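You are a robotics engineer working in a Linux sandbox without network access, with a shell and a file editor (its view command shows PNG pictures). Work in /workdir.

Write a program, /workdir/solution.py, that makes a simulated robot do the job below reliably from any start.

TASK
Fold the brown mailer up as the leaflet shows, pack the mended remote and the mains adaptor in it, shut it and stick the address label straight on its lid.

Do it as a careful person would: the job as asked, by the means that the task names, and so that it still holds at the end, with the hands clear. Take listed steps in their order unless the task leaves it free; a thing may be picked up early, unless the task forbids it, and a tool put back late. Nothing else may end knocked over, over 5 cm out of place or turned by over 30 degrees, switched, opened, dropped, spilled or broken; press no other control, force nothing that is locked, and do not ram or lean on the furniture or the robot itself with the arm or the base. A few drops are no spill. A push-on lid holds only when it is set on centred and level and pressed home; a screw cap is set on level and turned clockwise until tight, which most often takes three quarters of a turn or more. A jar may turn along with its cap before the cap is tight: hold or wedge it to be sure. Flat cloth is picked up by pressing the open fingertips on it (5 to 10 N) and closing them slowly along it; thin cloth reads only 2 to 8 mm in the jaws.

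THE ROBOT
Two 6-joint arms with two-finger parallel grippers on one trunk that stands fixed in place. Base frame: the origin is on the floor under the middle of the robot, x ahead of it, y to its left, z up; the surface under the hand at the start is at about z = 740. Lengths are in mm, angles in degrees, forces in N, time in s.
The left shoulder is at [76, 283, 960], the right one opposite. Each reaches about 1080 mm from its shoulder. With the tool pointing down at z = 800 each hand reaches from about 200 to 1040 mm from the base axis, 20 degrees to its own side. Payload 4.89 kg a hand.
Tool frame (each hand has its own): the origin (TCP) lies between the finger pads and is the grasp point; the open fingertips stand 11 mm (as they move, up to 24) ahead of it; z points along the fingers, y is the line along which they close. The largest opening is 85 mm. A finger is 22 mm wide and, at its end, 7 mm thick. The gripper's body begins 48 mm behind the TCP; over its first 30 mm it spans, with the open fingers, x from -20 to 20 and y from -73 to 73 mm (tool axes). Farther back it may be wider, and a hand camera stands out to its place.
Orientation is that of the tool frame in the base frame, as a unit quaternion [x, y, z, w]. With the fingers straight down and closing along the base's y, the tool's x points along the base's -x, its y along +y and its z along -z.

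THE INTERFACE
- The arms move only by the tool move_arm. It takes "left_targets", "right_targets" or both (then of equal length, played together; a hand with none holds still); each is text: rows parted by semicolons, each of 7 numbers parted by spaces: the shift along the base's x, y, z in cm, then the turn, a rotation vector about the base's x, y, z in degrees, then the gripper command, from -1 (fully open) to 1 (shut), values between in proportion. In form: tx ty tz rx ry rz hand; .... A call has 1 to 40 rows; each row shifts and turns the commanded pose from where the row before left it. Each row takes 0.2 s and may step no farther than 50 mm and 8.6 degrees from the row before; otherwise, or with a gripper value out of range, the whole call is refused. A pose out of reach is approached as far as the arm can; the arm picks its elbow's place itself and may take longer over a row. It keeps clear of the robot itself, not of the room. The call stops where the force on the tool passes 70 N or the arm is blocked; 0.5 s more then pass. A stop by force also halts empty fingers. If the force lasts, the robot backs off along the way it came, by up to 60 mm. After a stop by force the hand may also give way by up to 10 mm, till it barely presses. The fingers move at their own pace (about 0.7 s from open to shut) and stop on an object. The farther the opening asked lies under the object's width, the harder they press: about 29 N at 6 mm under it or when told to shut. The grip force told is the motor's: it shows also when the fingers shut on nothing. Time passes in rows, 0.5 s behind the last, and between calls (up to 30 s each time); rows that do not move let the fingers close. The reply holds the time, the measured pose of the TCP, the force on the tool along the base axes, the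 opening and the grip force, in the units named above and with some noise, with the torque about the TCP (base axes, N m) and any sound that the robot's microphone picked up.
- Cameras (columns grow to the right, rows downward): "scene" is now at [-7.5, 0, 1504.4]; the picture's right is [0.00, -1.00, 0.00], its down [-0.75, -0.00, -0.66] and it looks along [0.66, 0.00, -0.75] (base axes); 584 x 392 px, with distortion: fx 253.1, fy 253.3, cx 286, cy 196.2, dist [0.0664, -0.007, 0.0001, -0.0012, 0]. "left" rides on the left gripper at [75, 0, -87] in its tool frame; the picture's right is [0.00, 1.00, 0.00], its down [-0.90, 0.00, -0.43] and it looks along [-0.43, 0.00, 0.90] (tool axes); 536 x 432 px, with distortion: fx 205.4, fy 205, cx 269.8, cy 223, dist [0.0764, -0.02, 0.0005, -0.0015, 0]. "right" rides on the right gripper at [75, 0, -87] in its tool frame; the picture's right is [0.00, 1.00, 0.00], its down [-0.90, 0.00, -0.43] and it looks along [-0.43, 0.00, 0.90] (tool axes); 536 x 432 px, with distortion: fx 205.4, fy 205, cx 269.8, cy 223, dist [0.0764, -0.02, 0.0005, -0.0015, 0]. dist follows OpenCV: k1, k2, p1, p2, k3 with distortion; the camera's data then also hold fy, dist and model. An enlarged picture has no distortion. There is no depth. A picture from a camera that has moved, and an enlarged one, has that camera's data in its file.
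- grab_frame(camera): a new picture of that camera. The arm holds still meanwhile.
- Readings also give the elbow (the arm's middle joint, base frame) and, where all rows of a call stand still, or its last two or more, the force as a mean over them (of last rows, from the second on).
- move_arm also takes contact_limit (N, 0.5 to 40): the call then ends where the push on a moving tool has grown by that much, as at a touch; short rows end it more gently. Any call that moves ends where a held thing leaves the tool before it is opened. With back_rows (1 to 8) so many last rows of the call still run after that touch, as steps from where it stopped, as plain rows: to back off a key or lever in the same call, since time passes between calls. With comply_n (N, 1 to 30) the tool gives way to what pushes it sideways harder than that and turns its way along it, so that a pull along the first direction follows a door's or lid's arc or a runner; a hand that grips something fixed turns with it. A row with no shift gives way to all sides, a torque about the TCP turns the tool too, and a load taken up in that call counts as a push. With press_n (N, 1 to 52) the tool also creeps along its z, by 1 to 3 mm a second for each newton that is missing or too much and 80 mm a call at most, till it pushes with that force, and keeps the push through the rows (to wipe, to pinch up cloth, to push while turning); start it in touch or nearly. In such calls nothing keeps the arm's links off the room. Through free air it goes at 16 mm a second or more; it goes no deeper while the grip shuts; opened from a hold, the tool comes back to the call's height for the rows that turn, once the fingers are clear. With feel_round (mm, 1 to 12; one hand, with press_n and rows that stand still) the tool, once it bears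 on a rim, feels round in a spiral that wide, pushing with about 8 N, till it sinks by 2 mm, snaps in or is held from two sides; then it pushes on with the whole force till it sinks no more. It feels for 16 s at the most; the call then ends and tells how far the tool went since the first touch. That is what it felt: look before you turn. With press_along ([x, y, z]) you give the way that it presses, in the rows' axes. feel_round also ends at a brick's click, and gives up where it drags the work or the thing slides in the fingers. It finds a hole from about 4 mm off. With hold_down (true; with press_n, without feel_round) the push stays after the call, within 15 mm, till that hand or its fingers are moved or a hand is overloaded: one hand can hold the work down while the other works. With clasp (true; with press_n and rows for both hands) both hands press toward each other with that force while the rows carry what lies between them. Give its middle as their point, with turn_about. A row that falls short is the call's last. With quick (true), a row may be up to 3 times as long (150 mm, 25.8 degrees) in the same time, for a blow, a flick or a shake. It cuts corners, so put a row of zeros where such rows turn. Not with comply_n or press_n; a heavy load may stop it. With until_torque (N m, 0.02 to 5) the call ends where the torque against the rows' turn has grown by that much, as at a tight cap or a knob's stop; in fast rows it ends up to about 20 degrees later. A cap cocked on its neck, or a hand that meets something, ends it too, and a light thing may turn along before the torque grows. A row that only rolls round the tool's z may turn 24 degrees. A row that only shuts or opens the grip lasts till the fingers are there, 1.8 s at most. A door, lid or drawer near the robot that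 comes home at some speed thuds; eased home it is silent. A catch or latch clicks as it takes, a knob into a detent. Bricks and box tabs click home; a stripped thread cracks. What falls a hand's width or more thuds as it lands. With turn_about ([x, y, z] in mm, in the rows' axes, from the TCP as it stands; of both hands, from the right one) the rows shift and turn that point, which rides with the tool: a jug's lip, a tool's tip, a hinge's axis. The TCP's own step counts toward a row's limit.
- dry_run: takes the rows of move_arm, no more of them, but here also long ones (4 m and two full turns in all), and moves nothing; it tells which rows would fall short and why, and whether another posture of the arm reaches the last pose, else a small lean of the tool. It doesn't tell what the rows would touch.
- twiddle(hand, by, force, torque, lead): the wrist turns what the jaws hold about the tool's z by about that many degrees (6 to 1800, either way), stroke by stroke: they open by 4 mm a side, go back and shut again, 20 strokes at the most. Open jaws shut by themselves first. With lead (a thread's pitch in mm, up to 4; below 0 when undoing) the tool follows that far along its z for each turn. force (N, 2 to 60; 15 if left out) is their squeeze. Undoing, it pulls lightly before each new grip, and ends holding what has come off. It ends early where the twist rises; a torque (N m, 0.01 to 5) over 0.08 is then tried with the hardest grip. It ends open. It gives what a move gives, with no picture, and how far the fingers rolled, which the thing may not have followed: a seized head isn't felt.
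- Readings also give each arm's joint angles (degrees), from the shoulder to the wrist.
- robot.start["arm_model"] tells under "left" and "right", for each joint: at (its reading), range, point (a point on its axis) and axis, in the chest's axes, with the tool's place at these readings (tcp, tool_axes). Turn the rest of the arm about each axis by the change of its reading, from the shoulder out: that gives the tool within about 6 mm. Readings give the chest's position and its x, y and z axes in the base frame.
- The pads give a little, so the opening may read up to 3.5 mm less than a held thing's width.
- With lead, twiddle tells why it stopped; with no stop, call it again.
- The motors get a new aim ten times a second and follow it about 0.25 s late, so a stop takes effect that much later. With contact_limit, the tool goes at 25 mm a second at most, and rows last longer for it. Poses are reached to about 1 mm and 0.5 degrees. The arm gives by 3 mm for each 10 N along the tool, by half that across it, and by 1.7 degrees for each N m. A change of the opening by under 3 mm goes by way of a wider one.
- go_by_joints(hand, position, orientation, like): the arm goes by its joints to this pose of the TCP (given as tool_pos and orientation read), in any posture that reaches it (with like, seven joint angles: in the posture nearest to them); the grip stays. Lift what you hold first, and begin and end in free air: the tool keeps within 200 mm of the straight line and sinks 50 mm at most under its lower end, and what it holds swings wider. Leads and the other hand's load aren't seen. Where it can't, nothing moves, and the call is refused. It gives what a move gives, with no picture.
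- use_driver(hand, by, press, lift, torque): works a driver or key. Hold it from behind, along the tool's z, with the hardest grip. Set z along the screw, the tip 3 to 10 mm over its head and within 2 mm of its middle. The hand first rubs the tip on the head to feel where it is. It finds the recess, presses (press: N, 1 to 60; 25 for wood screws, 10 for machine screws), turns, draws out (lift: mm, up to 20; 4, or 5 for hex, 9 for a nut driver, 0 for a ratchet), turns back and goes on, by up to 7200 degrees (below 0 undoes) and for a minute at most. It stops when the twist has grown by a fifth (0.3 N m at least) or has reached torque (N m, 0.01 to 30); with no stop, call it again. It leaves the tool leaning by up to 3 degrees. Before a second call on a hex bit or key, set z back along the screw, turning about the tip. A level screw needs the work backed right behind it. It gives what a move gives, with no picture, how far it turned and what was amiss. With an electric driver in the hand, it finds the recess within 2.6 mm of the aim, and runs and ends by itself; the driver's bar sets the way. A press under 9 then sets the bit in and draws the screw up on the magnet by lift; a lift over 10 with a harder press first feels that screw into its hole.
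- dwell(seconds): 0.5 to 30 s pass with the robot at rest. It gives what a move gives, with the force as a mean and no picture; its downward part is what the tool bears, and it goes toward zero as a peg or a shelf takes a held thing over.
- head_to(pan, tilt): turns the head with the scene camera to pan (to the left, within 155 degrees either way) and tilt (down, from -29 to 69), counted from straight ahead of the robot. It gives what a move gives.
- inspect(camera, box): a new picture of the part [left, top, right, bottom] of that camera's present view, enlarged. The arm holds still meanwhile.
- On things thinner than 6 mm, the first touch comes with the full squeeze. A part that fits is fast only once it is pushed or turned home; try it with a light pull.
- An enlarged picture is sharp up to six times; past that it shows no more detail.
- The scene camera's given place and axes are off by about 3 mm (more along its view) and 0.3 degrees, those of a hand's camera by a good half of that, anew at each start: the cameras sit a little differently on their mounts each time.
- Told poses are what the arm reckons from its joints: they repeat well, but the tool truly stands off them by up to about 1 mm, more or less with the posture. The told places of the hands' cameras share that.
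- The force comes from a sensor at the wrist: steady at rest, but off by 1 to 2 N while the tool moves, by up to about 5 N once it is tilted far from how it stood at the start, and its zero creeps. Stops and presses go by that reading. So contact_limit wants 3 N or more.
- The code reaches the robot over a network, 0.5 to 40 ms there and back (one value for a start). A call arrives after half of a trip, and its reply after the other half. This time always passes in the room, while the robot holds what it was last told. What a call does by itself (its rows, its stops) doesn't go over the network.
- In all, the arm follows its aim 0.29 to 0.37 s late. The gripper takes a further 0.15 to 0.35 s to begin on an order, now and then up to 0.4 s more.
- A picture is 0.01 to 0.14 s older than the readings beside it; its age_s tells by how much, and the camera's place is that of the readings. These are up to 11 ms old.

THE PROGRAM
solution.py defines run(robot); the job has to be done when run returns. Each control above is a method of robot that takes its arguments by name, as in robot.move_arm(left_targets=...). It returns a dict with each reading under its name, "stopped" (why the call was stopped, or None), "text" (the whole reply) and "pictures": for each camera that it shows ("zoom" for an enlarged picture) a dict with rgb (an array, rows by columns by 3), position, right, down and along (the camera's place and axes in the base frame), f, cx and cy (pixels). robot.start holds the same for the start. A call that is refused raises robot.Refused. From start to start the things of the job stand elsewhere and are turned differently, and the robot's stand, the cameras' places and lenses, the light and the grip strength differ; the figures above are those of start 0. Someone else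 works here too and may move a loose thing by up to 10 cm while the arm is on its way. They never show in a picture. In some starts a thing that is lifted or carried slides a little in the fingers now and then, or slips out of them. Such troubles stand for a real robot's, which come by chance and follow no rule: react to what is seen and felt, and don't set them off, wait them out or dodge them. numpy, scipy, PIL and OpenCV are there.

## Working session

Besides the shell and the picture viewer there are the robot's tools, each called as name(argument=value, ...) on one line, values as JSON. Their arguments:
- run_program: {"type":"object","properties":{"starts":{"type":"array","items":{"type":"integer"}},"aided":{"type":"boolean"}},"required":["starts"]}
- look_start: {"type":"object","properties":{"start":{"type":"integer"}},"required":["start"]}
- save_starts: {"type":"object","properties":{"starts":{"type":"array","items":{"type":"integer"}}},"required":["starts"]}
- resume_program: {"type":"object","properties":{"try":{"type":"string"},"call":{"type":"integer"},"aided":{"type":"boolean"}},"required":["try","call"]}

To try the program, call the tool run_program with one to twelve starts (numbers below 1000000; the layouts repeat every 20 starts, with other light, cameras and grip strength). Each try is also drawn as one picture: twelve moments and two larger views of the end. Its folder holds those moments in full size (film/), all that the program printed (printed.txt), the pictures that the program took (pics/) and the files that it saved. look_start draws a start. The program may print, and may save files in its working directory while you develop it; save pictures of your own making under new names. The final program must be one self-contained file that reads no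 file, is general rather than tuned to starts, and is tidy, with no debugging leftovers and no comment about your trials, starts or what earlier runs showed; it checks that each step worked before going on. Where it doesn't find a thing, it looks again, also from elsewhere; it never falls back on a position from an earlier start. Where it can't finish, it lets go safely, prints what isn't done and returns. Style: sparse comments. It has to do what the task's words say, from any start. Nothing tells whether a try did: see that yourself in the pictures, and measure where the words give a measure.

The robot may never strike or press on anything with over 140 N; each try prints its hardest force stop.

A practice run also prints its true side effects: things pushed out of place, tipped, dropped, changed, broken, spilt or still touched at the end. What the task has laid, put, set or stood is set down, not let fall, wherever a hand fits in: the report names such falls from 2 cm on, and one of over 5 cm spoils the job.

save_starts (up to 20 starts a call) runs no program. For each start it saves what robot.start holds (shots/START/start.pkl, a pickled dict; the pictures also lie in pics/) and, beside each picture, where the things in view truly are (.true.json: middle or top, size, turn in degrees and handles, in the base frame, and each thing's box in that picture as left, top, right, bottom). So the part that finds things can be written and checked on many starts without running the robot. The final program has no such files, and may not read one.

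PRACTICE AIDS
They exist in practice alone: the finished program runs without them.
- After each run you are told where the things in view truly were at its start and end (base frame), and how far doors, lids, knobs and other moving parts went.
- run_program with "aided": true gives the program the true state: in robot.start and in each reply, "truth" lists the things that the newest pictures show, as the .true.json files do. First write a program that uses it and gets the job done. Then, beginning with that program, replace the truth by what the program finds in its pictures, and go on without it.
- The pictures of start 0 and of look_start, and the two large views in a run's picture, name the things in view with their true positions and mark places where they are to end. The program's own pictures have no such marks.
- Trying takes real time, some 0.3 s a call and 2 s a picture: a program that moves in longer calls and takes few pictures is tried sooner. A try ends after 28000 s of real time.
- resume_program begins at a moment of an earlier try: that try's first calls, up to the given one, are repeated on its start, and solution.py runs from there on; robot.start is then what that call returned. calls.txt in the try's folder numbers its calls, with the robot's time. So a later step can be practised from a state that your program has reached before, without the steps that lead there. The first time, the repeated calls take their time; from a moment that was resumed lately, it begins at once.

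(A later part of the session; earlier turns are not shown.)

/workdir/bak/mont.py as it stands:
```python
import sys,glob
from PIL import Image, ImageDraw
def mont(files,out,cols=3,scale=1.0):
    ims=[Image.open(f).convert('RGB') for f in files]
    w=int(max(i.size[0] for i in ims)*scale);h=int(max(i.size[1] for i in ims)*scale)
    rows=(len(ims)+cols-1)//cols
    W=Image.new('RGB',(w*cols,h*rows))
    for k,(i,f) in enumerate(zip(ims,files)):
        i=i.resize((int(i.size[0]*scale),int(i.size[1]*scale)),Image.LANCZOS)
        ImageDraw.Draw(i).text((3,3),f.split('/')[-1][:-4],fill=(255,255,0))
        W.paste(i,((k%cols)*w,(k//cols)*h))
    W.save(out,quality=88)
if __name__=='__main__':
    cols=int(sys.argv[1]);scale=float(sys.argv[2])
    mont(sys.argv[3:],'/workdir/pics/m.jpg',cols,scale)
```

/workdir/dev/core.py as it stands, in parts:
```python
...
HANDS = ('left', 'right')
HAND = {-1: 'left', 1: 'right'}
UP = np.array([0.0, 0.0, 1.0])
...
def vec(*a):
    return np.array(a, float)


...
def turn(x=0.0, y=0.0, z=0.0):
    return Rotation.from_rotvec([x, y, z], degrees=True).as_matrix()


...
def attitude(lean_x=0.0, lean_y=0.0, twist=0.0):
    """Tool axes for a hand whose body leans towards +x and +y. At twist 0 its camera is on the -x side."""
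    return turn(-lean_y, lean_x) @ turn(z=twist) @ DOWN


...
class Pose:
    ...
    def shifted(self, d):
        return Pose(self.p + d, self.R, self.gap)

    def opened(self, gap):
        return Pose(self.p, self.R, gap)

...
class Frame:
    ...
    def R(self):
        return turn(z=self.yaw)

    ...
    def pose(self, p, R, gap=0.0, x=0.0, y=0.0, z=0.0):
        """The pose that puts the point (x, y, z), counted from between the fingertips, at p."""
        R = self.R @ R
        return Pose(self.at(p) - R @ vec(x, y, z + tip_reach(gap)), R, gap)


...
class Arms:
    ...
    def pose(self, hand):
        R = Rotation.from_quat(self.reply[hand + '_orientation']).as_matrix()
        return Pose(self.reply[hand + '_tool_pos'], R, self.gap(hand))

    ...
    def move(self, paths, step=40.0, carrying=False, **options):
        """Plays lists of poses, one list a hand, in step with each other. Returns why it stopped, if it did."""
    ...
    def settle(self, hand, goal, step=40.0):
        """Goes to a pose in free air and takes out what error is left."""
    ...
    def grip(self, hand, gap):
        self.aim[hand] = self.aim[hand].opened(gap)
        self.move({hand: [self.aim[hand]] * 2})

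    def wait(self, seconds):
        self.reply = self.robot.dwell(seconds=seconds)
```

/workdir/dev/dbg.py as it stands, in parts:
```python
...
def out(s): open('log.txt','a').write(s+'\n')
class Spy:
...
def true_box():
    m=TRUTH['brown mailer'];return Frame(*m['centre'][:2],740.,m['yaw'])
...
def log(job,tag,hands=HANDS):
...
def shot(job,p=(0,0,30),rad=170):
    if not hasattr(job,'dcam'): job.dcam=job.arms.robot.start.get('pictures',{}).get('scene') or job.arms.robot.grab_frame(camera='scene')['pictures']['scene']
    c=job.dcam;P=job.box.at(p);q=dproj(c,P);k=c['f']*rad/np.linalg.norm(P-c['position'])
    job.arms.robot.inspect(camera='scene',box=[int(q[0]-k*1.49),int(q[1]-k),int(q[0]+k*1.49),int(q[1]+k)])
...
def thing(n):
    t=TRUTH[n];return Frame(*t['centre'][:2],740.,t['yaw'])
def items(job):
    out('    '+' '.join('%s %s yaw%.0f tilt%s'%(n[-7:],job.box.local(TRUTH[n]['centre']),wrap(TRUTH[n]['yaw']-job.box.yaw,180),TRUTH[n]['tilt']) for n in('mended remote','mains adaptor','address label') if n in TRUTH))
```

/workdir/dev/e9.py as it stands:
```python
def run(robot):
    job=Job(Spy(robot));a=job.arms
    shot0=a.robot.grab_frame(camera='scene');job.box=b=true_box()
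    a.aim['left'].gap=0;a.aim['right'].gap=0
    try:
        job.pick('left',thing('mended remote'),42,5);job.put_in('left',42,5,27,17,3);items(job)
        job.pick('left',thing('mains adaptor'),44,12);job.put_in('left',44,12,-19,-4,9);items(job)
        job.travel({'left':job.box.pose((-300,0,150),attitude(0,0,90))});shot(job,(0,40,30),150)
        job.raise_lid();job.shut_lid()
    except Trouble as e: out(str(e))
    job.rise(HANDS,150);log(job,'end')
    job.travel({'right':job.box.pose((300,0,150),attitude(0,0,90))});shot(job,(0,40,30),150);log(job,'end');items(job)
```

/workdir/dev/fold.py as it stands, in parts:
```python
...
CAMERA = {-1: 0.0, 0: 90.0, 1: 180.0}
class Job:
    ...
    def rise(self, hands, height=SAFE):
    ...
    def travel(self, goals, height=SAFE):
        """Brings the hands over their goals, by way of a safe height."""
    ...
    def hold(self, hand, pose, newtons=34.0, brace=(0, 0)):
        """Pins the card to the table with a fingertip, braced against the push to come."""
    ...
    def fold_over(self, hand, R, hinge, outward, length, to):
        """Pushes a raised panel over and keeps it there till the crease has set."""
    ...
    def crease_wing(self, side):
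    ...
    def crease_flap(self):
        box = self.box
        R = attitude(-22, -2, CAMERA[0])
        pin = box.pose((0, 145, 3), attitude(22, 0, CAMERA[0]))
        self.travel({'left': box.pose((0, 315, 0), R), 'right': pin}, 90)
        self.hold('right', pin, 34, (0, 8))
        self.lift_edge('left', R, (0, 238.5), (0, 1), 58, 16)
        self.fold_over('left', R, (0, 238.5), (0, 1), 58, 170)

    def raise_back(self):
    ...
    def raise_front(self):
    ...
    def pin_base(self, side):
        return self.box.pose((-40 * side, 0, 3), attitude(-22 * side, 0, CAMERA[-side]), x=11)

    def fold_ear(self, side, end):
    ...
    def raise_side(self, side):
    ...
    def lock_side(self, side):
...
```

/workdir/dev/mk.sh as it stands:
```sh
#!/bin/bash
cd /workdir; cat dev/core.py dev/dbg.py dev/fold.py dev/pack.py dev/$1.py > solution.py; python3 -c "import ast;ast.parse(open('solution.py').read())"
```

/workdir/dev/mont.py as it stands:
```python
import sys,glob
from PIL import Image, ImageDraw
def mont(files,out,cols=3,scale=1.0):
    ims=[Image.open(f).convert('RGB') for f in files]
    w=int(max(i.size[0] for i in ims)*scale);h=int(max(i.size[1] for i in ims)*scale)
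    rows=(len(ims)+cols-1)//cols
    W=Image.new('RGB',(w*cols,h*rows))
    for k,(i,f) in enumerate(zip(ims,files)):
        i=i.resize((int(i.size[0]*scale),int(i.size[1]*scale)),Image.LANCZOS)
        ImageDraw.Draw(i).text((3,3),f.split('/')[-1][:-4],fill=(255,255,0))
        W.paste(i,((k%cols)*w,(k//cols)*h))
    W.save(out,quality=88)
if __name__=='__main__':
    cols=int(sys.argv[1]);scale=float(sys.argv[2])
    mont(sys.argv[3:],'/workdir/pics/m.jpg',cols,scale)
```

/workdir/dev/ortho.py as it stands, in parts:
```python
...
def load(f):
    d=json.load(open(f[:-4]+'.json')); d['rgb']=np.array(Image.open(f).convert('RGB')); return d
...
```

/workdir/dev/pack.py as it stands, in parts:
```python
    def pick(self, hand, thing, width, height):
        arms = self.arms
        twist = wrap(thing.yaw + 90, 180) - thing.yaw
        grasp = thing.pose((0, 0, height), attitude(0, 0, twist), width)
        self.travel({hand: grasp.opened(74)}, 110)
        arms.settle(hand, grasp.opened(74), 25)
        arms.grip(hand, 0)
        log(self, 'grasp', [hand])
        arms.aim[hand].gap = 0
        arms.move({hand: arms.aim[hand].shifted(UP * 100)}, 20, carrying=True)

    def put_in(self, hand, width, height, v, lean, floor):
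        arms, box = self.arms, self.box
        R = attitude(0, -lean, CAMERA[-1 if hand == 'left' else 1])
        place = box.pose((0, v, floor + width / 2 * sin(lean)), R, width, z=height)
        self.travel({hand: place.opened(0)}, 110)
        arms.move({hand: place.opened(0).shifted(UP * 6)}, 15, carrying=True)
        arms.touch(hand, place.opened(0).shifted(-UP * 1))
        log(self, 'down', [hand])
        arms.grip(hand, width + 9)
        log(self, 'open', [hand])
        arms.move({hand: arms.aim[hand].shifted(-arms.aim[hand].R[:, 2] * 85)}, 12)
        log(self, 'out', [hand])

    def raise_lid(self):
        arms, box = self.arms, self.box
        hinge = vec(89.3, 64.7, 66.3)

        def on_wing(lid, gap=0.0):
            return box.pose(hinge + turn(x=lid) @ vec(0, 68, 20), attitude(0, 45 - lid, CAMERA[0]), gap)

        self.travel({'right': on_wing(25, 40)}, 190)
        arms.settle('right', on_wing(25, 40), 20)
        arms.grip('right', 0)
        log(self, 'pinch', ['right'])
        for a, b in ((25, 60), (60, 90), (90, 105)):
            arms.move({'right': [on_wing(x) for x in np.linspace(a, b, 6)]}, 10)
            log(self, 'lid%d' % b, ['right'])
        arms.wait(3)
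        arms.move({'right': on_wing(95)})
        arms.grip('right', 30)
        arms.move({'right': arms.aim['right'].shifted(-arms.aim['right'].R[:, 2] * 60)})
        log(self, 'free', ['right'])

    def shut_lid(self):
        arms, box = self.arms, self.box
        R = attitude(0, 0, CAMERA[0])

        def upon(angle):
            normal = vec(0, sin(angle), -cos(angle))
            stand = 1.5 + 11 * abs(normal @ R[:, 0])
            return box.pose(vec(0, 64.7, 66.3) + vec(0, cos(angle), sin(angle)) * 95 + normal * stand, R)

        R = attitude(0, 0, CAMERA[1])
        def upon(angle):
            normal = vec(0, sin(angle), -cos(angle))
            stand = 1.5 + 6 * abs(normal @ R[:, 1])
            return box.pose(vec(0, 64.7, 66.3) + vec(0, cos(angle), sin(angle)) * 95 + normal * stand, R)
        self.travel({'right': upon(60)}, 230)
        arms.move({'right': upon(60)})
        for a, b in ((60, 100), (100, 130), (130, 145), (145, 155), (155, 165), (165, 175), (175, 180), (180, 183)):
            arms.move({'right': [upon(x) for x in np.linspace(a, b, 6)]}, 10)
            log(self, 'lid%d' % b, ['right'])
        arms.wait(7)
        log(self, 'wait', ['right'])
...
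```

```bash
cd /workdir; cat runs/039_start0/log.txt | sed 's/  */ /g' | tail -22; ls runs/039_start0/pics | head -20; python3 - <<'E'
import json
t=json.load(open('shots/0/pics/000_scene.true.json'))
for x in (t if isinstance(t,list) else t.get('things',t)): print(x)
E
```

```text
 travel 0 enough 25
 travel 0 enough 25
pinch #31 t563 r[ 89.4 117.4 111.9] F[1 1 2] g3.2 box[ 1.9 -4.7]+1/0 Lid=-70 T=96
lid60 #32 t566 r[ 89.5 81.6 136.4] F[0 1 1] g3.2 box[-0.4 -3.1]+0/0 Lid=-35
lid90 #33 t567 r[ 89.2 45.3 137.5] F[1 2 4] g2.8 box[ 0.2 -1. ]+0/0 Lid=-5
lid105 #34 t569 r[ 89.2 27.4 130.1] F[3 1 5] g2.8 box[0. 0.]+0/0 Lid=10
free #38 t576 r[ 89.2 -7.3 171.3] F[ 3 1 -1] g29.9 box[0. 0.]+0/0 Lid=-7
 travel 0 enough 25
lid100 #42 t586 r[ 0.2 56.3 161.9] F[0 1 0] box[0. 0.]+0/1 Lid=15
lid130 #43 t588 r[ 0.9 9. 143.8] F[0 1 0] box[ 0.4 -2. ]+0/0 Lid=42
lid145 #44 t590 r[ 0. -9.3 126.4] F[0 1 1] box[ 0.6 -2.9]+0/0 Lid=56
lid155 #45 t592 r[ 0.6 -19. 111.7] F[0 1 2] box[ 0.6 -2.9]+0/0 Lid=66
lid165 #46 t594 r[ 0.8 -25.7 95. ] F[1 0 2] box[ 0.6 -2.9]+0/0 Lid=77
lid175 #47 t596 r[ 0.6 -29.1 78. ] F[0 1 2] box[ 0.6 -2.9]+0/0 Lid=87
lid180 #48 t597 r[ 0.6 -30.2 69.2] F[ 1 -1 2] box[ 0.6 -2.9]+0/0 Lid=93 T=92 bW=87
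lid183 #49 t599 r[ 0.4 -30. 64.7] F[0 0 2] box[ 0.6 -2.9]+0/0 Lid=96 T=90
wait #50 t607 r[ 0.4 -30.1 64.6] F[0 0 1] box[ 0.6 -2.9]+0/0 
free #51 t609 r[ 1.1 -30.1 164.2] F[0 0 0] box[ 0.6 -2.9]+0/0 Lid=57 T=95
end #51 t609 l[-299.8 -0.9 170. ] F[-1 0 1] r[ 1.1 -30.1 164.2] F[0 0 0] box[ 0.6 -2.9]+0/0 
 travel 0 enough 25
end #54 t613 l[-299.9 -1. 170.1] F[-1 0 1] r[299.3 0.2 169.6] F[ 0 1 -1] box[ 0.6 -2.9]+0/0 
 remote [-0.3 22.4 11. ] yaw-90 tilt0 adaptor [ -8.2 -26. 14. ] yaw-86 tilt0 s label [333.4 145.3 75. ] yaw0 tilt0
295_scene.json
295_scene.png
321_scene.json
321_scene.png
322_zoom.json
322_zoom.png
350_zoom.json
350_zoom.png
{'name': 'brown mailer', 'centre': [606.0, 53.0, 741.0], 'size': [201.0, 118.0, 3.0], 'yaw': -104.0, 'tilt': 0, 'foot_top_z': [740.0, 743.0], 'box': [241, 194, 299, 228]}
{'name': 'mended remote', 'centre': [622.0, 327.0, 748.0], 'size': [42.0, 152.0, 16.0], 'yaw': -84.0, 'tilt': 0, 'foot_top_z': [740.0, 756.0], 'box': [191, 189, 207, 222]}
{'name': 'brown mailer inside', 'top': [610.0, 52.0, 743.0], 'size': [157.0, 91.0], 'yaw': -104.0}
{'name': 'mains adaptor', 'centre': [760.0, 282.0, 751.0], 'size': [44.0, 84.0, 23.0], 'yaw': -24.0, 'tilt': 0, 'foot_top_z': [740.0, 763.0], 'box': [206, 172, 229, 187]}
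{'name': 'address label', 'centre': [665.0, -315.0, 815.0], 'size': [92.0, 92.0, 0.0], 'yaw': -101.0, 'tilt': 0, 'foot_top_z': [814.0, 816.0], 'box': [355, 176, 381, 196]}
{'name': 'brown mailer right inner wall', 'centre': [556.0, -146.0, 741.0], 'handles': [[550.0, -169.0, 741.0]], 'moves': 'turns', 'axis': [-0.97, 0.24, 0.0], 'pivot': [564.0, -114.0, 741.0], 'now': 0.0, 'shut_open': [90.0, 0.0], 'box': [313, 207, 334, 234]}
{'name': 'brown mailer right wall top', 'centre': [565.0, -111.0, 741.0], 'moves': 'turns', 'axis': [-0.97, 0.24, 0.0], 'pivot': [566.0, -108.0, 741.0], 'now': 0.0, 'shut_open': [90.0, 0.0], 'box': [311, 206, 317, 231]}
{'name': 'brown mailer right outer wall', 'centre': [573.0, -77.0, 741.0], 'moves': 'turns', 'axis': [-0.97, 0.24, 0.0], 'pivot': [581.0, -45.0, 741.0], 'now': -0.0, 'shut_open': [90.0, 0.0], 'box': [293, 203, 316, 231]}
{'name': 'brown mailer right back ear', 'centre': [663.0, -89.0, 741.0], 'handles': [[654.0, -108.0, 741.0]], 'moves': 'turns', 'axis': [-0.97, 0.24, 0.0], 'pivot': [672.0, -64.0, 741.0], 'now': 0.0, 'shut_open': [90.0, 0.0], 'box': [298, 192, 314, 205]}
{'name': 'label feeder', 'centre': [701.0, -322.0, 777.0], 'size': [120.0, 118.0, 75.0], 'yaw': -101.0, 'tilt': 0, 'foot_top_z': [740.0, 815.0], 'box': [348, 168, 384, 203]}
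{'name': 'brown mailer right front ear', 'centre': [488.0, -45.0, 741.0], 'handles': [[487.0, -66.0, 741.0]], 'moves': 'turns', 'axis': [-0.97, 0.24, 0.0], 'pivot': [493.0, -19.0, 741.0], 'now': -0.0, 'shut_open': [90.0, 0.0], 'box': [288, 227, 306, 243]}
{'name': 'brown mailer right lid wing', 'centre': [755.0, -101.0, 741.0], 'handles': [[761.0, -127.0, 741.0]], 'moves': 'turns', 'axis': [-0.97, 0.24, 0.0], 'pivot': [759.0, -77.0, 741.0], 'now': 0.0, 'shut_open': [90.0, 0.0], 'box': [300, 174, 317, 191]}
{'name': 'brown mailer left front ear', 'centre': [548.0, 195.0, 741.0], 'handles': [[557.0, 214.0, 741.0]], 'moves': 'turns', 'axis': [0.97, -0.24, 0.0], 'pivot': [540.0, 170.0, 741.0], 'now': -0.0, 'shut_open': [90.0, 0.0], 'box': [222, 214, 241, 230]}
{'name': 'brown mailer left inner wall', 'centre': [655.0, 252.0, 741.0], 'handles': [[661.0, 275.0, 741.0]], 'moves': 'turns', 'axis': [0.97, -0.24, 0.0], 'pivot': [648.0, 220.0, 741.0], 'now': 0.0, 'shut_open': [90.0, 0.0], 'box': [207, 188, 234, 212]}
{'name': 'brown mailer back wall', 'centre': [695.0, 31.0, 741.0], 'moves': 'turns', 'axis': [-0.24, -0.97, 0.0], 'pivot': [663.0, 39.0, 741.0], 'now': -0.0, 'shut_open': [90.0, 0.0], 'box': [252, 183, 302, 202]}
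{'name': 'brown mailer left wall top', 'centre': [647.0, 217.0, 741.0], 'moves': 'turns', 'axis': [0.97, -0.24, 0.0], 'pivot': [646.0, 214.0, 741.0], 'now': 0.0, 'shut_open': [90.0, 0.0], 'box': [223, 191, 235, 213]}
```

View /workdir/runs/039_start0/pics/350_zoom.png

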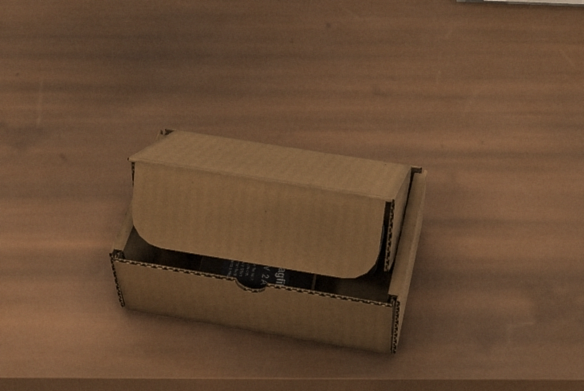

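```bash
cd /workdir; ls -la pics | head -60; ls runs/002_start0/pics | head -30; ls runs
```

```text
total 8436
drwxr-xr-x 2 agent agent    4096 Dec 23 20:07 .
drwxr-xr-x 8 agent agent    4096 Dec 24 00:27 ..
-rw-r--r-- 1 agent agent 3664187 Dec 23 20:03 all.png
-rw-r--r-- 1 agent agent  142074 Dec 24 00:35 m.jpg
-rw-r--r-- 1 agent agent 2400723 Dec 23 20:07 o.png
-rw-r--r-- 1 agent agent 2412774 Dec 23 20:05 z.png
000_left.json
000_left.png
000_right.json
000_right.png
000_scene.json
000_scene.png
002_scene.json
002_scene.png
003_zoom.json
003_zoom.png
004_zoom.json
004_zoom.png
005_zoom.json
005_zoom.png
006_zoom.json
006_zoom.png
007_zoom.json
007_zoom.png
008_zoom.json
008_zoom.png
009_zoom.json
009_zoom.png
010_zoom.json
010_zoom.png
002_start0
003_start0
004_start0
005_start0
006_start0
007_start0
008_start0
009_start0
010_start0
011_start0
012_start0
013_start0
014_start0
015_start0
016_start0
017_start0
018_start0
019_start0
020_start0
021_start0
022_start0
023_start0
024_start0
025_start0
026_start0
027_start0
028_start0
029_start0
030_start0
031_start0
032_start0
033_start0
034_start0
035_start0
036_start0
037_start0
038_start0
039_start0
```

```bash
cd /workdir; python3 dev/mont.py 3 1 runs/002_start0/pics/00[3-9]_zoom.png runs/002_start0/pics/010_zoom.png; ls runs/003_start0/pics runs/004_start0/pics
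```

```text
runs/003_start0/pics:
000_left.json
000_left.png
000_right.json
000_right.png
000_scene.json
000_scene.png
002_left.json
002_left.png
003_zoom.json
003_zoom.png
004_zoom.json
004_zoom.png
005_zoom.json
005_zoom.png
006_zoom.json
006_zoom.png
007_zoom.json
007_zoom.png
008_zoom.json
008_zoom.png
009_zoom.json
009_zoom.png
010_zoom.json
010_zoom.png
011_zoom.json
011_zoom.png
015_right.json
015_right.png
016_zoom.json
016_zoom.png
017_scene.json
017_scene.png

runs/004_start0/pics:
000_left.json
000_left.png
000_right.json
000_right.png
000_scene.json
000_scene.png
002_scene.json
002_scene.png
007_zoom.json
007_zoom.png
010_zoom.json
010_zoom.png
014_zoom.json
014_zoom.png
016_zoom.json
016_zoom.png
020_zoom.json
020_zoom.png
023_zoom.json
023_zoom.png
027_zoom.json
027_zoom.png
028_scene.json
028_scene.png
```

View /workdir/pics/m.jpg

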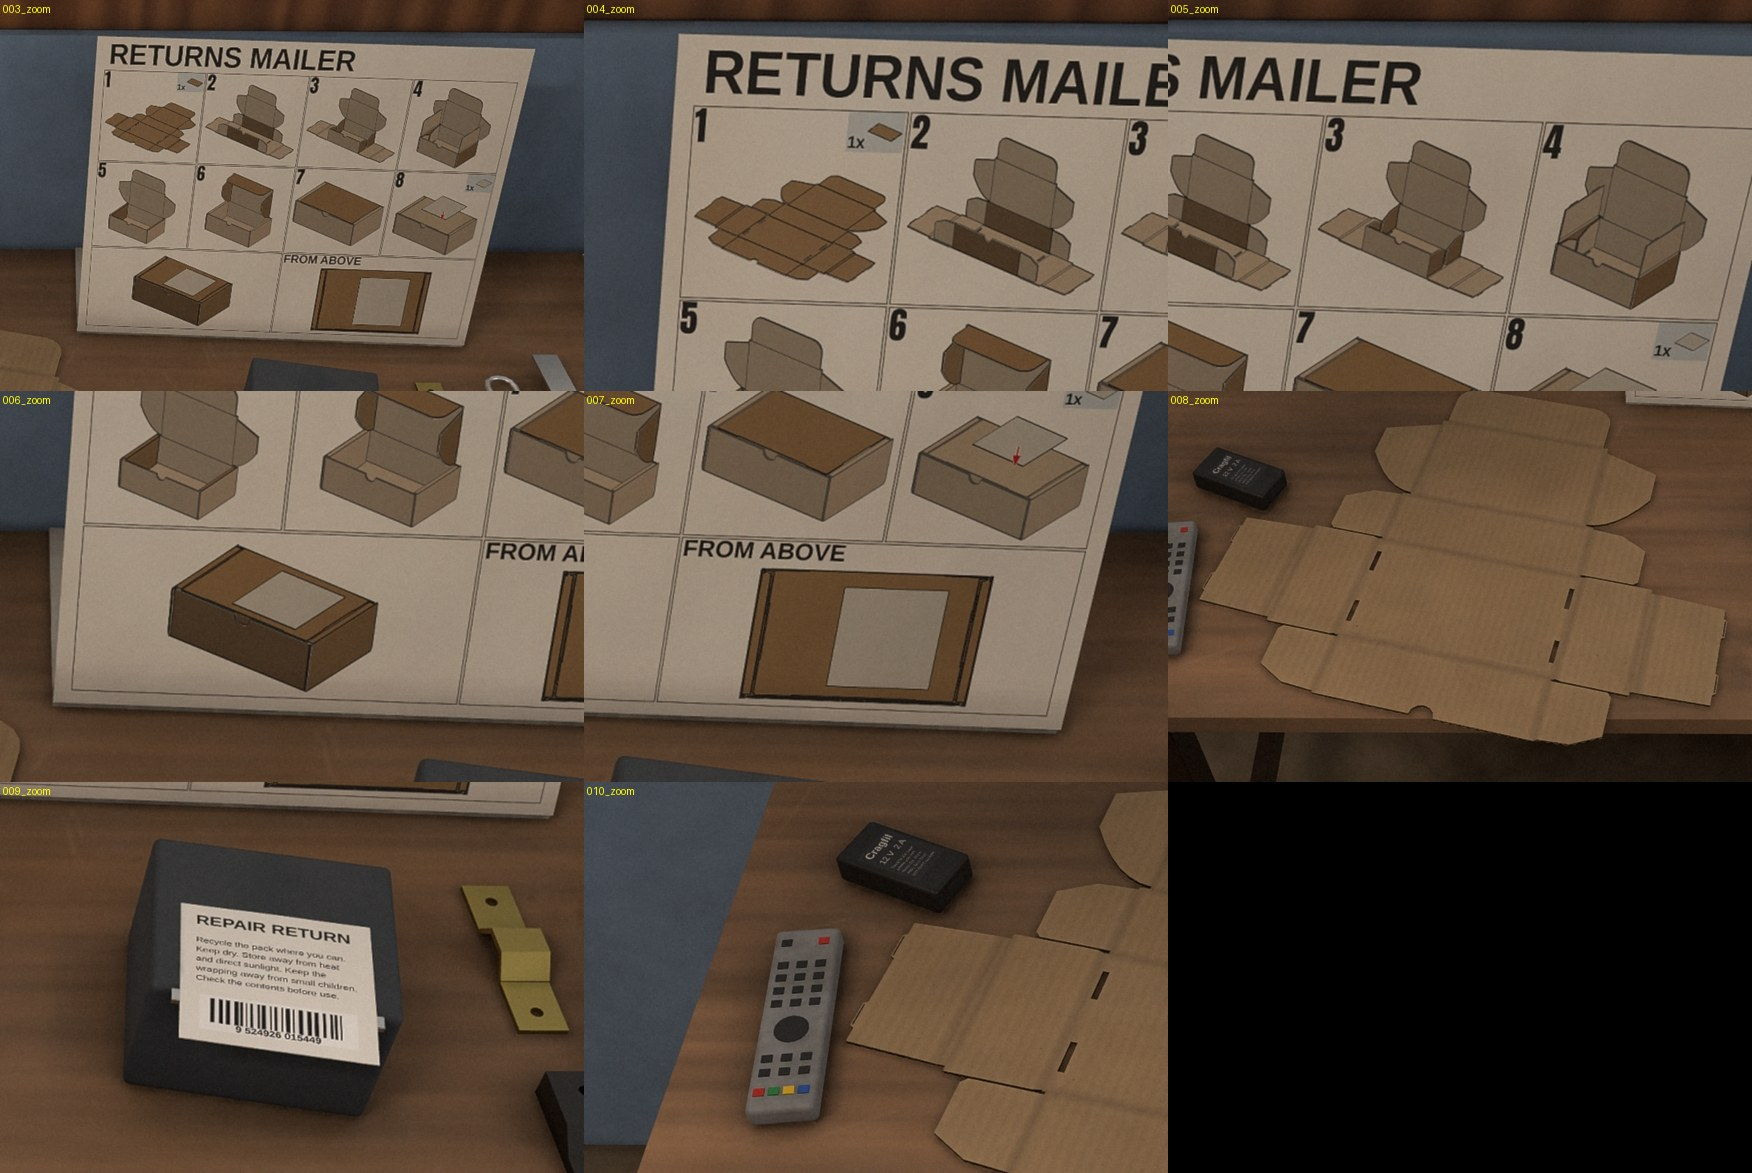

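```bash
cd /workdir; cat dev/e8.py; cat runs/010_start0/calls.txt | head -8; python3 - <<'E'
import re
s=open('dev/fold.py').read()
s=s.replace("self.fold_over('left', R, (0, 238.5), (0, 1), 58, 170)","self.fold_over('left', R, (0, 238.5), (0, 1), 58, 93)")
open('dev/fold.py','w').write(s)
s=open('dev/pack.py').read()
i=s.index("    def raise_lid")
s=s[:i]+'''    def raise_lid(self):
        arms, box = self.arms, self.box
        hinge = vec(89.3, 64.7, 66.3)

        def on_wing(lid, gap=0.0):
            return box.pose(hinge + turn(x=lid) @ vec(0, 68, 24), attitude(0, 45 - lid, CAMERA[0]), gap)

        pin = box.pose((-107, -10, 67), attitude(-15, 0, CAMERA[-1]))
        self.travel({'left': pin, 'right': on_wing(25, 40)}, 200)
        self.hold('left', pin, 12)
        arms.settle('right', on_wing(25, 40), 20)
        arms.grip('right', 0)
        log(self, 'pinch', ['right'])
        for a, b in ((25, 60), (60, 90), (90, 102)):
            arms.move({'right': [on_wing(x) for x in np.linspace(a, b, 6)]}, 10)
            log(self, 'lid%d' % b, ['right'])
        arms.move({'right': on_wing(90)})
        arms.grip('right', 30)
        arms.move({'right': arms.aim['right'].shifted(-arms.aim['right'].R[:, 2] * 60)})
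        log(self, 'free', ['right'])

    def shut_lid(self):
        arms, box = self.arms, self.box

        def astride(angle, radius, gap, ahead):
            p = vec(25, 64.7, 66.3) + turn(x=angle) @ vec(0, radius, -1.5)
            return box.pose(p, attitude(0, -ahead, CAMERA[1]), gap, y=-gap / 2)

        way = ((65, 98, 85, -20), (100, 98, 85, -15), (125, 98, 85, -5), (145, 98, 85, 0), (145, 98, 50, 0), (145, 85, 49, 0), (145, 72, 48, 0),
               (152, 72, 48, 7), (160, 72, 48, 15), (162, 72, 48, -5), (170, 72, 48, -15), (180, 72, 48, -15), (184, 72, 48, -15), (187, 72, 48, -15))
        self.travel({'right': astride(*way[0])}, 245)
        arms.move({'right': astride(*way[0])}, 15)
        for a, b in zip(way, way[1:]):
            arms.move({'right': [astride(*x) for x in np.linspace(a, b, 6)]}, 10)
            log(self, 'lid%s' % (b,), ['right'])
        arms.wait(7)
        log(self, 'wait', ['right'])
        arms.move({'right': arms.aim['right'].shifted(UP * 60)}, 10)
        log(self, 'free', ['right'])
'''
open('dev/pack.py','w').write(s)
open('dev/e9.py','w').write('''def run(robot):
    job=Job(Spy(robot));a=job.arms
    shot0=a.robot.grab_frame(camera='scene');job.box=b=true_box()
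    a.aim['left'].gap=0;a.aim['right'].gap=0
    try:
        job.crease_wing(1);job.crease_wing(-1);job.crease_flap()
        job.box=true_box();job.raise_back();job.raise_front()
        for side in (1,-1):
            job.rise(HANDS);job.box=true_box()
            pin=job.pin_base(side);job.travel({HAND[-side]:pin,HAND[side]:job.box.pose((170*side,-60,100),attitude(0,0,CAMERA[side]))});job.hold(HAND[-side],pin,26)
            job.fold_ear(side,-1);job.fold_ear(side,1);job.raise_side(side);job.lock_side(side)
        job.rise(HANDS,200);job.travel({'left':job.box.pose((-300,0,200),attitude(0,0,90)),'right':job.box.pose((300,0,200),attitude(0,0,90))},200);log(job,'FOLDED');job.box=true_box()
        job.pick('left',thing('mended remote'),42,5);job.put_in('left',42,5,27,17,3);items(job)
        job.pick('left',thing('mains adaptor'),44,12);job.put_in('left',44,12,-19,-4,9);items(job)
        job.travel({'left':job.box.pose((-300,0,200),attitude(0,0,90))},200);shot(job,(0,40,30),150);log(job,'PACKED');job.box=true_box()
        job.raise_lid();job.shut_lid()
    except Trouble as e: out(str(e))
    job.rise(HANDS,200);log(job,'end')
    job.travel({'left':job.box.pose((-300,0,200),attitude(0,0,90)),'right':job.box.pose((300,0,150),attitude(0,0,90))});shot(job,(0,40,30),150);log(job,'end');items(job)
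''')
s=open('dev/pack.py').read()
s=s.replace("self.travel({hand: grasp.opened(74)}, 110)","self.travel({hand: grasp.opened(74)}, 200)").replace("self.travel({hand: place.opened(0)}, 110)","self.travel({hand: place.opened(0)}, 200)")
open('dev/pack.py','w').write(s)
E
cat dev/e5.py dev/e6.py dev/e7.py; dev/mk.sh e9
```

```text
def run(robot):
    job=Job(Spy(robot));a=job.arms;job.box=b=true_box()
    pin = b.pose((25, 192, 3), attitude(20, 0, 180), x=11)
    job.travel({'left': b.pose((-164, 192, 0), attitude(2,0,0)), 'right': pin}, 90)
    job.hold('right', pin, 26, (-4, 0));log(job,'h')
    a.wait(1);log(job,'dwell')
    a.move({'left':a.aim['left'].shifted(-UP*10),'right':a.aim['right']});log(job,'both')
    a.move({'left':a.aim['left'].shifted(-UP*10)});log(job,'one')
    a.move({'right':a.aim['right']});log(job,'again')
    a.push('right',-UP,26,hold_down=True);log(job,'hd')
    a.move({'left':a.aim['left'].shifted(-UP*10)});log(job,'one')
1 2.8 s move_arm
2 4.4 s move_arm
3 7.2 s move_arm
4 8.8 s move_arm
5 10.0 s move_arm
6 13.8 s move_arm
7 14.8 s move_arm
8 16.9 s move_arm
def run(robot):
    b=Dev(robot)
    zl=unit([.55,0,-1]);Y=(-1,0,0);U=50;zr=unit([-.45,0,-1])
    b.g['left']=1
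    def arc(A,a0=90):
        pts=[]
        for a in list(range(a0,A,10))+[A]:
            t=np.radians(a);r=50
            pts.append(b.tip(U,-59-r*np.cos(t)-2*np.sin(t)-11,1.5+r*np.sin(t)-1.5*np.cos(t),zr,Y,1))
        return pts
    out=[b.tip(U,-120,40,zr,Y,1)]
    pts=arc(130)
    b.go(right=pts,step=15); b.log('push')
    robot.dwell(seconds=30);b.last=robot.dwell(seconds=30);b.log('dwell')
    b.go(right=pts[::-1]+out,step=15); b.log('free')
    b.go(right=(pts+pts[::-1]+out)*3,step=15); b.log('cycled')
    pts=arc(165)
    b.go(right=pts,step=15); b.log('push')
    b.go(right=pts[::-1]+out,step=15); b.log('free')
    b.go(left=[b.tip(50,45,15,zl,Y,1),b.tip(-30,20,12,zl,Y,1)])
    b.last=robot.move_arm(left_targets=';'.join(['0 0 0 0 0 0 1']*8),press_n=20,press_along=[0,0,-1],hold_down=True); b.log('hold')
    Z=(0,0,-1)
    b.go(right=[b.tip(U,-110,80,Z,Y,1),b.tip(U,-30,80,Z,Y,1),b.tip(U,-30,40,Z,Y,1),b.tip(U,-75,40,Z,Y,1)],step=20); b.log('back')
    b.go(right=[b.tip(U,-30,40,Z,Y,1)],step=20); b.log('free')
    b.go(right=[b.tip(U,-30,80,Z,Y,1),b.tip(125,-115,80,Z,Y,1),b.tip(125,-115,30,Z,Y,1)],step=20)
    for A in (60,100,140,170):
        pts=[b.tip(97+42*np.cos(t),-59+42*np.sin(t),30,Z,Y,1) for t in np.radians(np.arange(-60,A-15,10))]
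        b.go(right=pts[-5:] if A>60 else pts,step=20); b.log('ear%d'%A)
    b.shot((60,-30,30),140)
    b.go(right=pts[::-1][:12],step=20); b.log('free')
    b.go(right=[b.tip(200,-50,130,Z,Y,1)]);b.shot((60,-30,30),140)
def run(robot):
    job=Job(Spy(robot));a=job.arms;job.box=b=true_box()
    # drag
    R=attitude(0,0,90)
    job.travel({'right':b.pose((0,30,3),R,70),'left':Pose([500,400,1000],DOWN,0)})
    a.move({'right':b.pose((0,30,9),R,70)});a.press('right',10);log(job,'press')
    g=Frame(570,20,740,-90);p=g.pose((0,30,3),R,70);p.p[2]=a.aim['right'].p[2]
    a.move({'right':p},10);job.box=g;log(job,'dragged')
    job.rise(['right'],90);log(job,'up')
    job.box=true_box()
    job.crease_flap()
    job.rise(HANDS,90);log(job,'end');shot(job,(0,150,0))
def run(robot):
    job=Job(Spy(robot));a=job.arms;job.box=b=true_box()
    for h in HANDS: a.aim[h].gap=0
    job.holder='left',a.tip('left')
    try:
        job.raise_side(1);job.lock_side(1)
        a.grip('right',30);log(job,'open')
    except Trouble as e: out(str(e))
    job.rise(['right'],150);shot(job,(90,0,30),70)
```

resume_program(try="010_start0", call=5, aided=true)

```text
start 0: the program ran to its end; ended at 639 s after 302 calls; force stops 0; side effects: none; picture: runs/040_start0/film.png
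truly, at the start (base frame, mm): brown mailer middle [606.0, 53.0, 741.0], turned -104.0 degrees; mended remote middle [622.0, 327.0, 748.0], turned -84.0 degrees; brown mailer inside top [610.0, 52.0, 743.0], turned -104.0 degrees; mains adaptor middle [760.0, 282.0, 751.0], turned -24.0 degrees; address label middle [665.0, -315.0, 815.0], turned -101.0 degrees; brown mailer right inner wall middle [556.0, -146.0, 741.0], turned to 0.0 degrees (shut 90.0, open 0.0); brown mailer right wall top middle [565.0, -111.0, 741.0], turned to 0.0 degrees (shut 90.0, open 0.0); brown mailer right outer wall middle [573.0, -77.0, 741.0], turned to -0.0 degrees (shut 90.0, open 0.0); brown mailer right back ear middle [663.0, -89.0, 741.0], turned to 0.0 degrees (shut 90.0, open 0.0); label feeder middle [701.0, -322.0, 777.0], turned -101.0 degrees; brown mailer right front ear middle [488.0, -45.0, 741.0], turned to -0.0 degrees (shut 90.0, open 0.0); brown mailer right lid wing middle [755.0, -101.0, 741.0], turned to 0.0 degrees (shut 90.0, open 0.0); brown mailer left front ear middle [548.0, 195.0, 741.0], turned to -0.0 degrees (shut 90.0, open 0.0); brown mailer left inner wall middle [655.0, 252.0, 741.0], turned to 0.0 degrees (shut 90.0, open 0.0); brown mailer back wall middle [695.0, 31.0, 741.0], turned to -0.0 degrees (shut 90.0, open 0.0); brown mailer left wall top middle [647.0, 217.0, 741.0], turned to 0.0 degrees (shut 90.0, open 0.0)
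truly, at the end (base frame, mm): brown mailer middle [588.0, 42.0, 741.0], turned -103.0 degrees; mended remote middle [613.0, 35.0, 751.0], turned 167.0 degrees; brown mailer inside top [592.0, 41.0, 743.0], turned -103.0 degrees; mains adaptor middle [570.0, 46.0, 754.0], turned 168.0 degrees; address label middle [665.0, -315.0, 815.0], turned -101.0 degrees; brown mailer right wall top middle [567.0, -53.0, 807.0], turned to 88.5 degrees (shut 90.0, open 0.0); label feeder middle [701.0, -322.0, 777.0], turned -101.0 degrees; brown mailer right outer wall middle [566.0, -57.0, 774.0], turned to 89.6 degrees (shut 90.0, open 0.0); brown mailer left wall top middle [610.0, 137.0, 806.0], turned to 92.2 degrees (shut 90.0, open 0.0); brown mailer right front ear middle [532.0, -46.0, 775.0], turned to 89.5 degrees (shut 90.0, open 0.0); brown mailer right inner wall middle [568.0, -50.0, 775.0], turned to 90.8 degrees (shut 90.0, open 0.0); brown mailer right lid wing middle [570.0, -45.0, 780.0], turned to 90.5 degrees (shut 90.0, open 0.0); brown mailer right back ear middle [598.0, -60.0, 772.0], turned to 89.5 degrees (shut 90.0, open 0.0); brown mailer left outer wall middle [610.0, 141.0, 774.0], turned to 89.6 degrees (shut 90.0, open 0.0); brown mailer left front ear middle [575.0, 145.0, 775.0], turned to 89.5 degrees (shut 90.0, open 0.0); brown mailer left inner wall middle [609.0, 134.0, 774.0], turned to 87.1 degrees (shut 90.0, open 0.0)
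truly, parts that move: brown mailer right inner wall turns from 90 (shut) to 0 (open) degrees: 0 at the start, 0 to 112 on the way, 90.8 at the end; brown mailer right wall top turns from 90 (shut) to 0 (open) degrees: 0 at the start, 0 to 90.8 on the way, 88.5 at the end; brown mailer right outer wall turns from 90 (shut) to 0 (open) degrees: -0 at the start, -0 to 90.5 on the way, 89.6 at the end; brown mailer right back ear turns from 90 (shut) to 0 (open) degrees: 0 at the start, -37.2 to 150.2 on the way, 89.5 at the end; brown mailer right front ear turns from 90 (shut) to 0 (open) degrees: -0 at the start, -22.8 to 150 on the way, 89.5 at the end; brown mailer right lid wing turns from 90 (shut) to 0 (open) degrees: 0 at the start, 0 to 160.6 on the way, 90.5 at the end; brown mailer left front ear turns from 90 (shut) to 0 (open) degrees: -0 at the start, -22.8 to 150.5 on the way, 89.5 at the end; brown mailer left inner wall turns from 90 (shut) to 0 (open) degrees: 0 at the start, 0 to 126.8 on the way, 87.1 at the end
```

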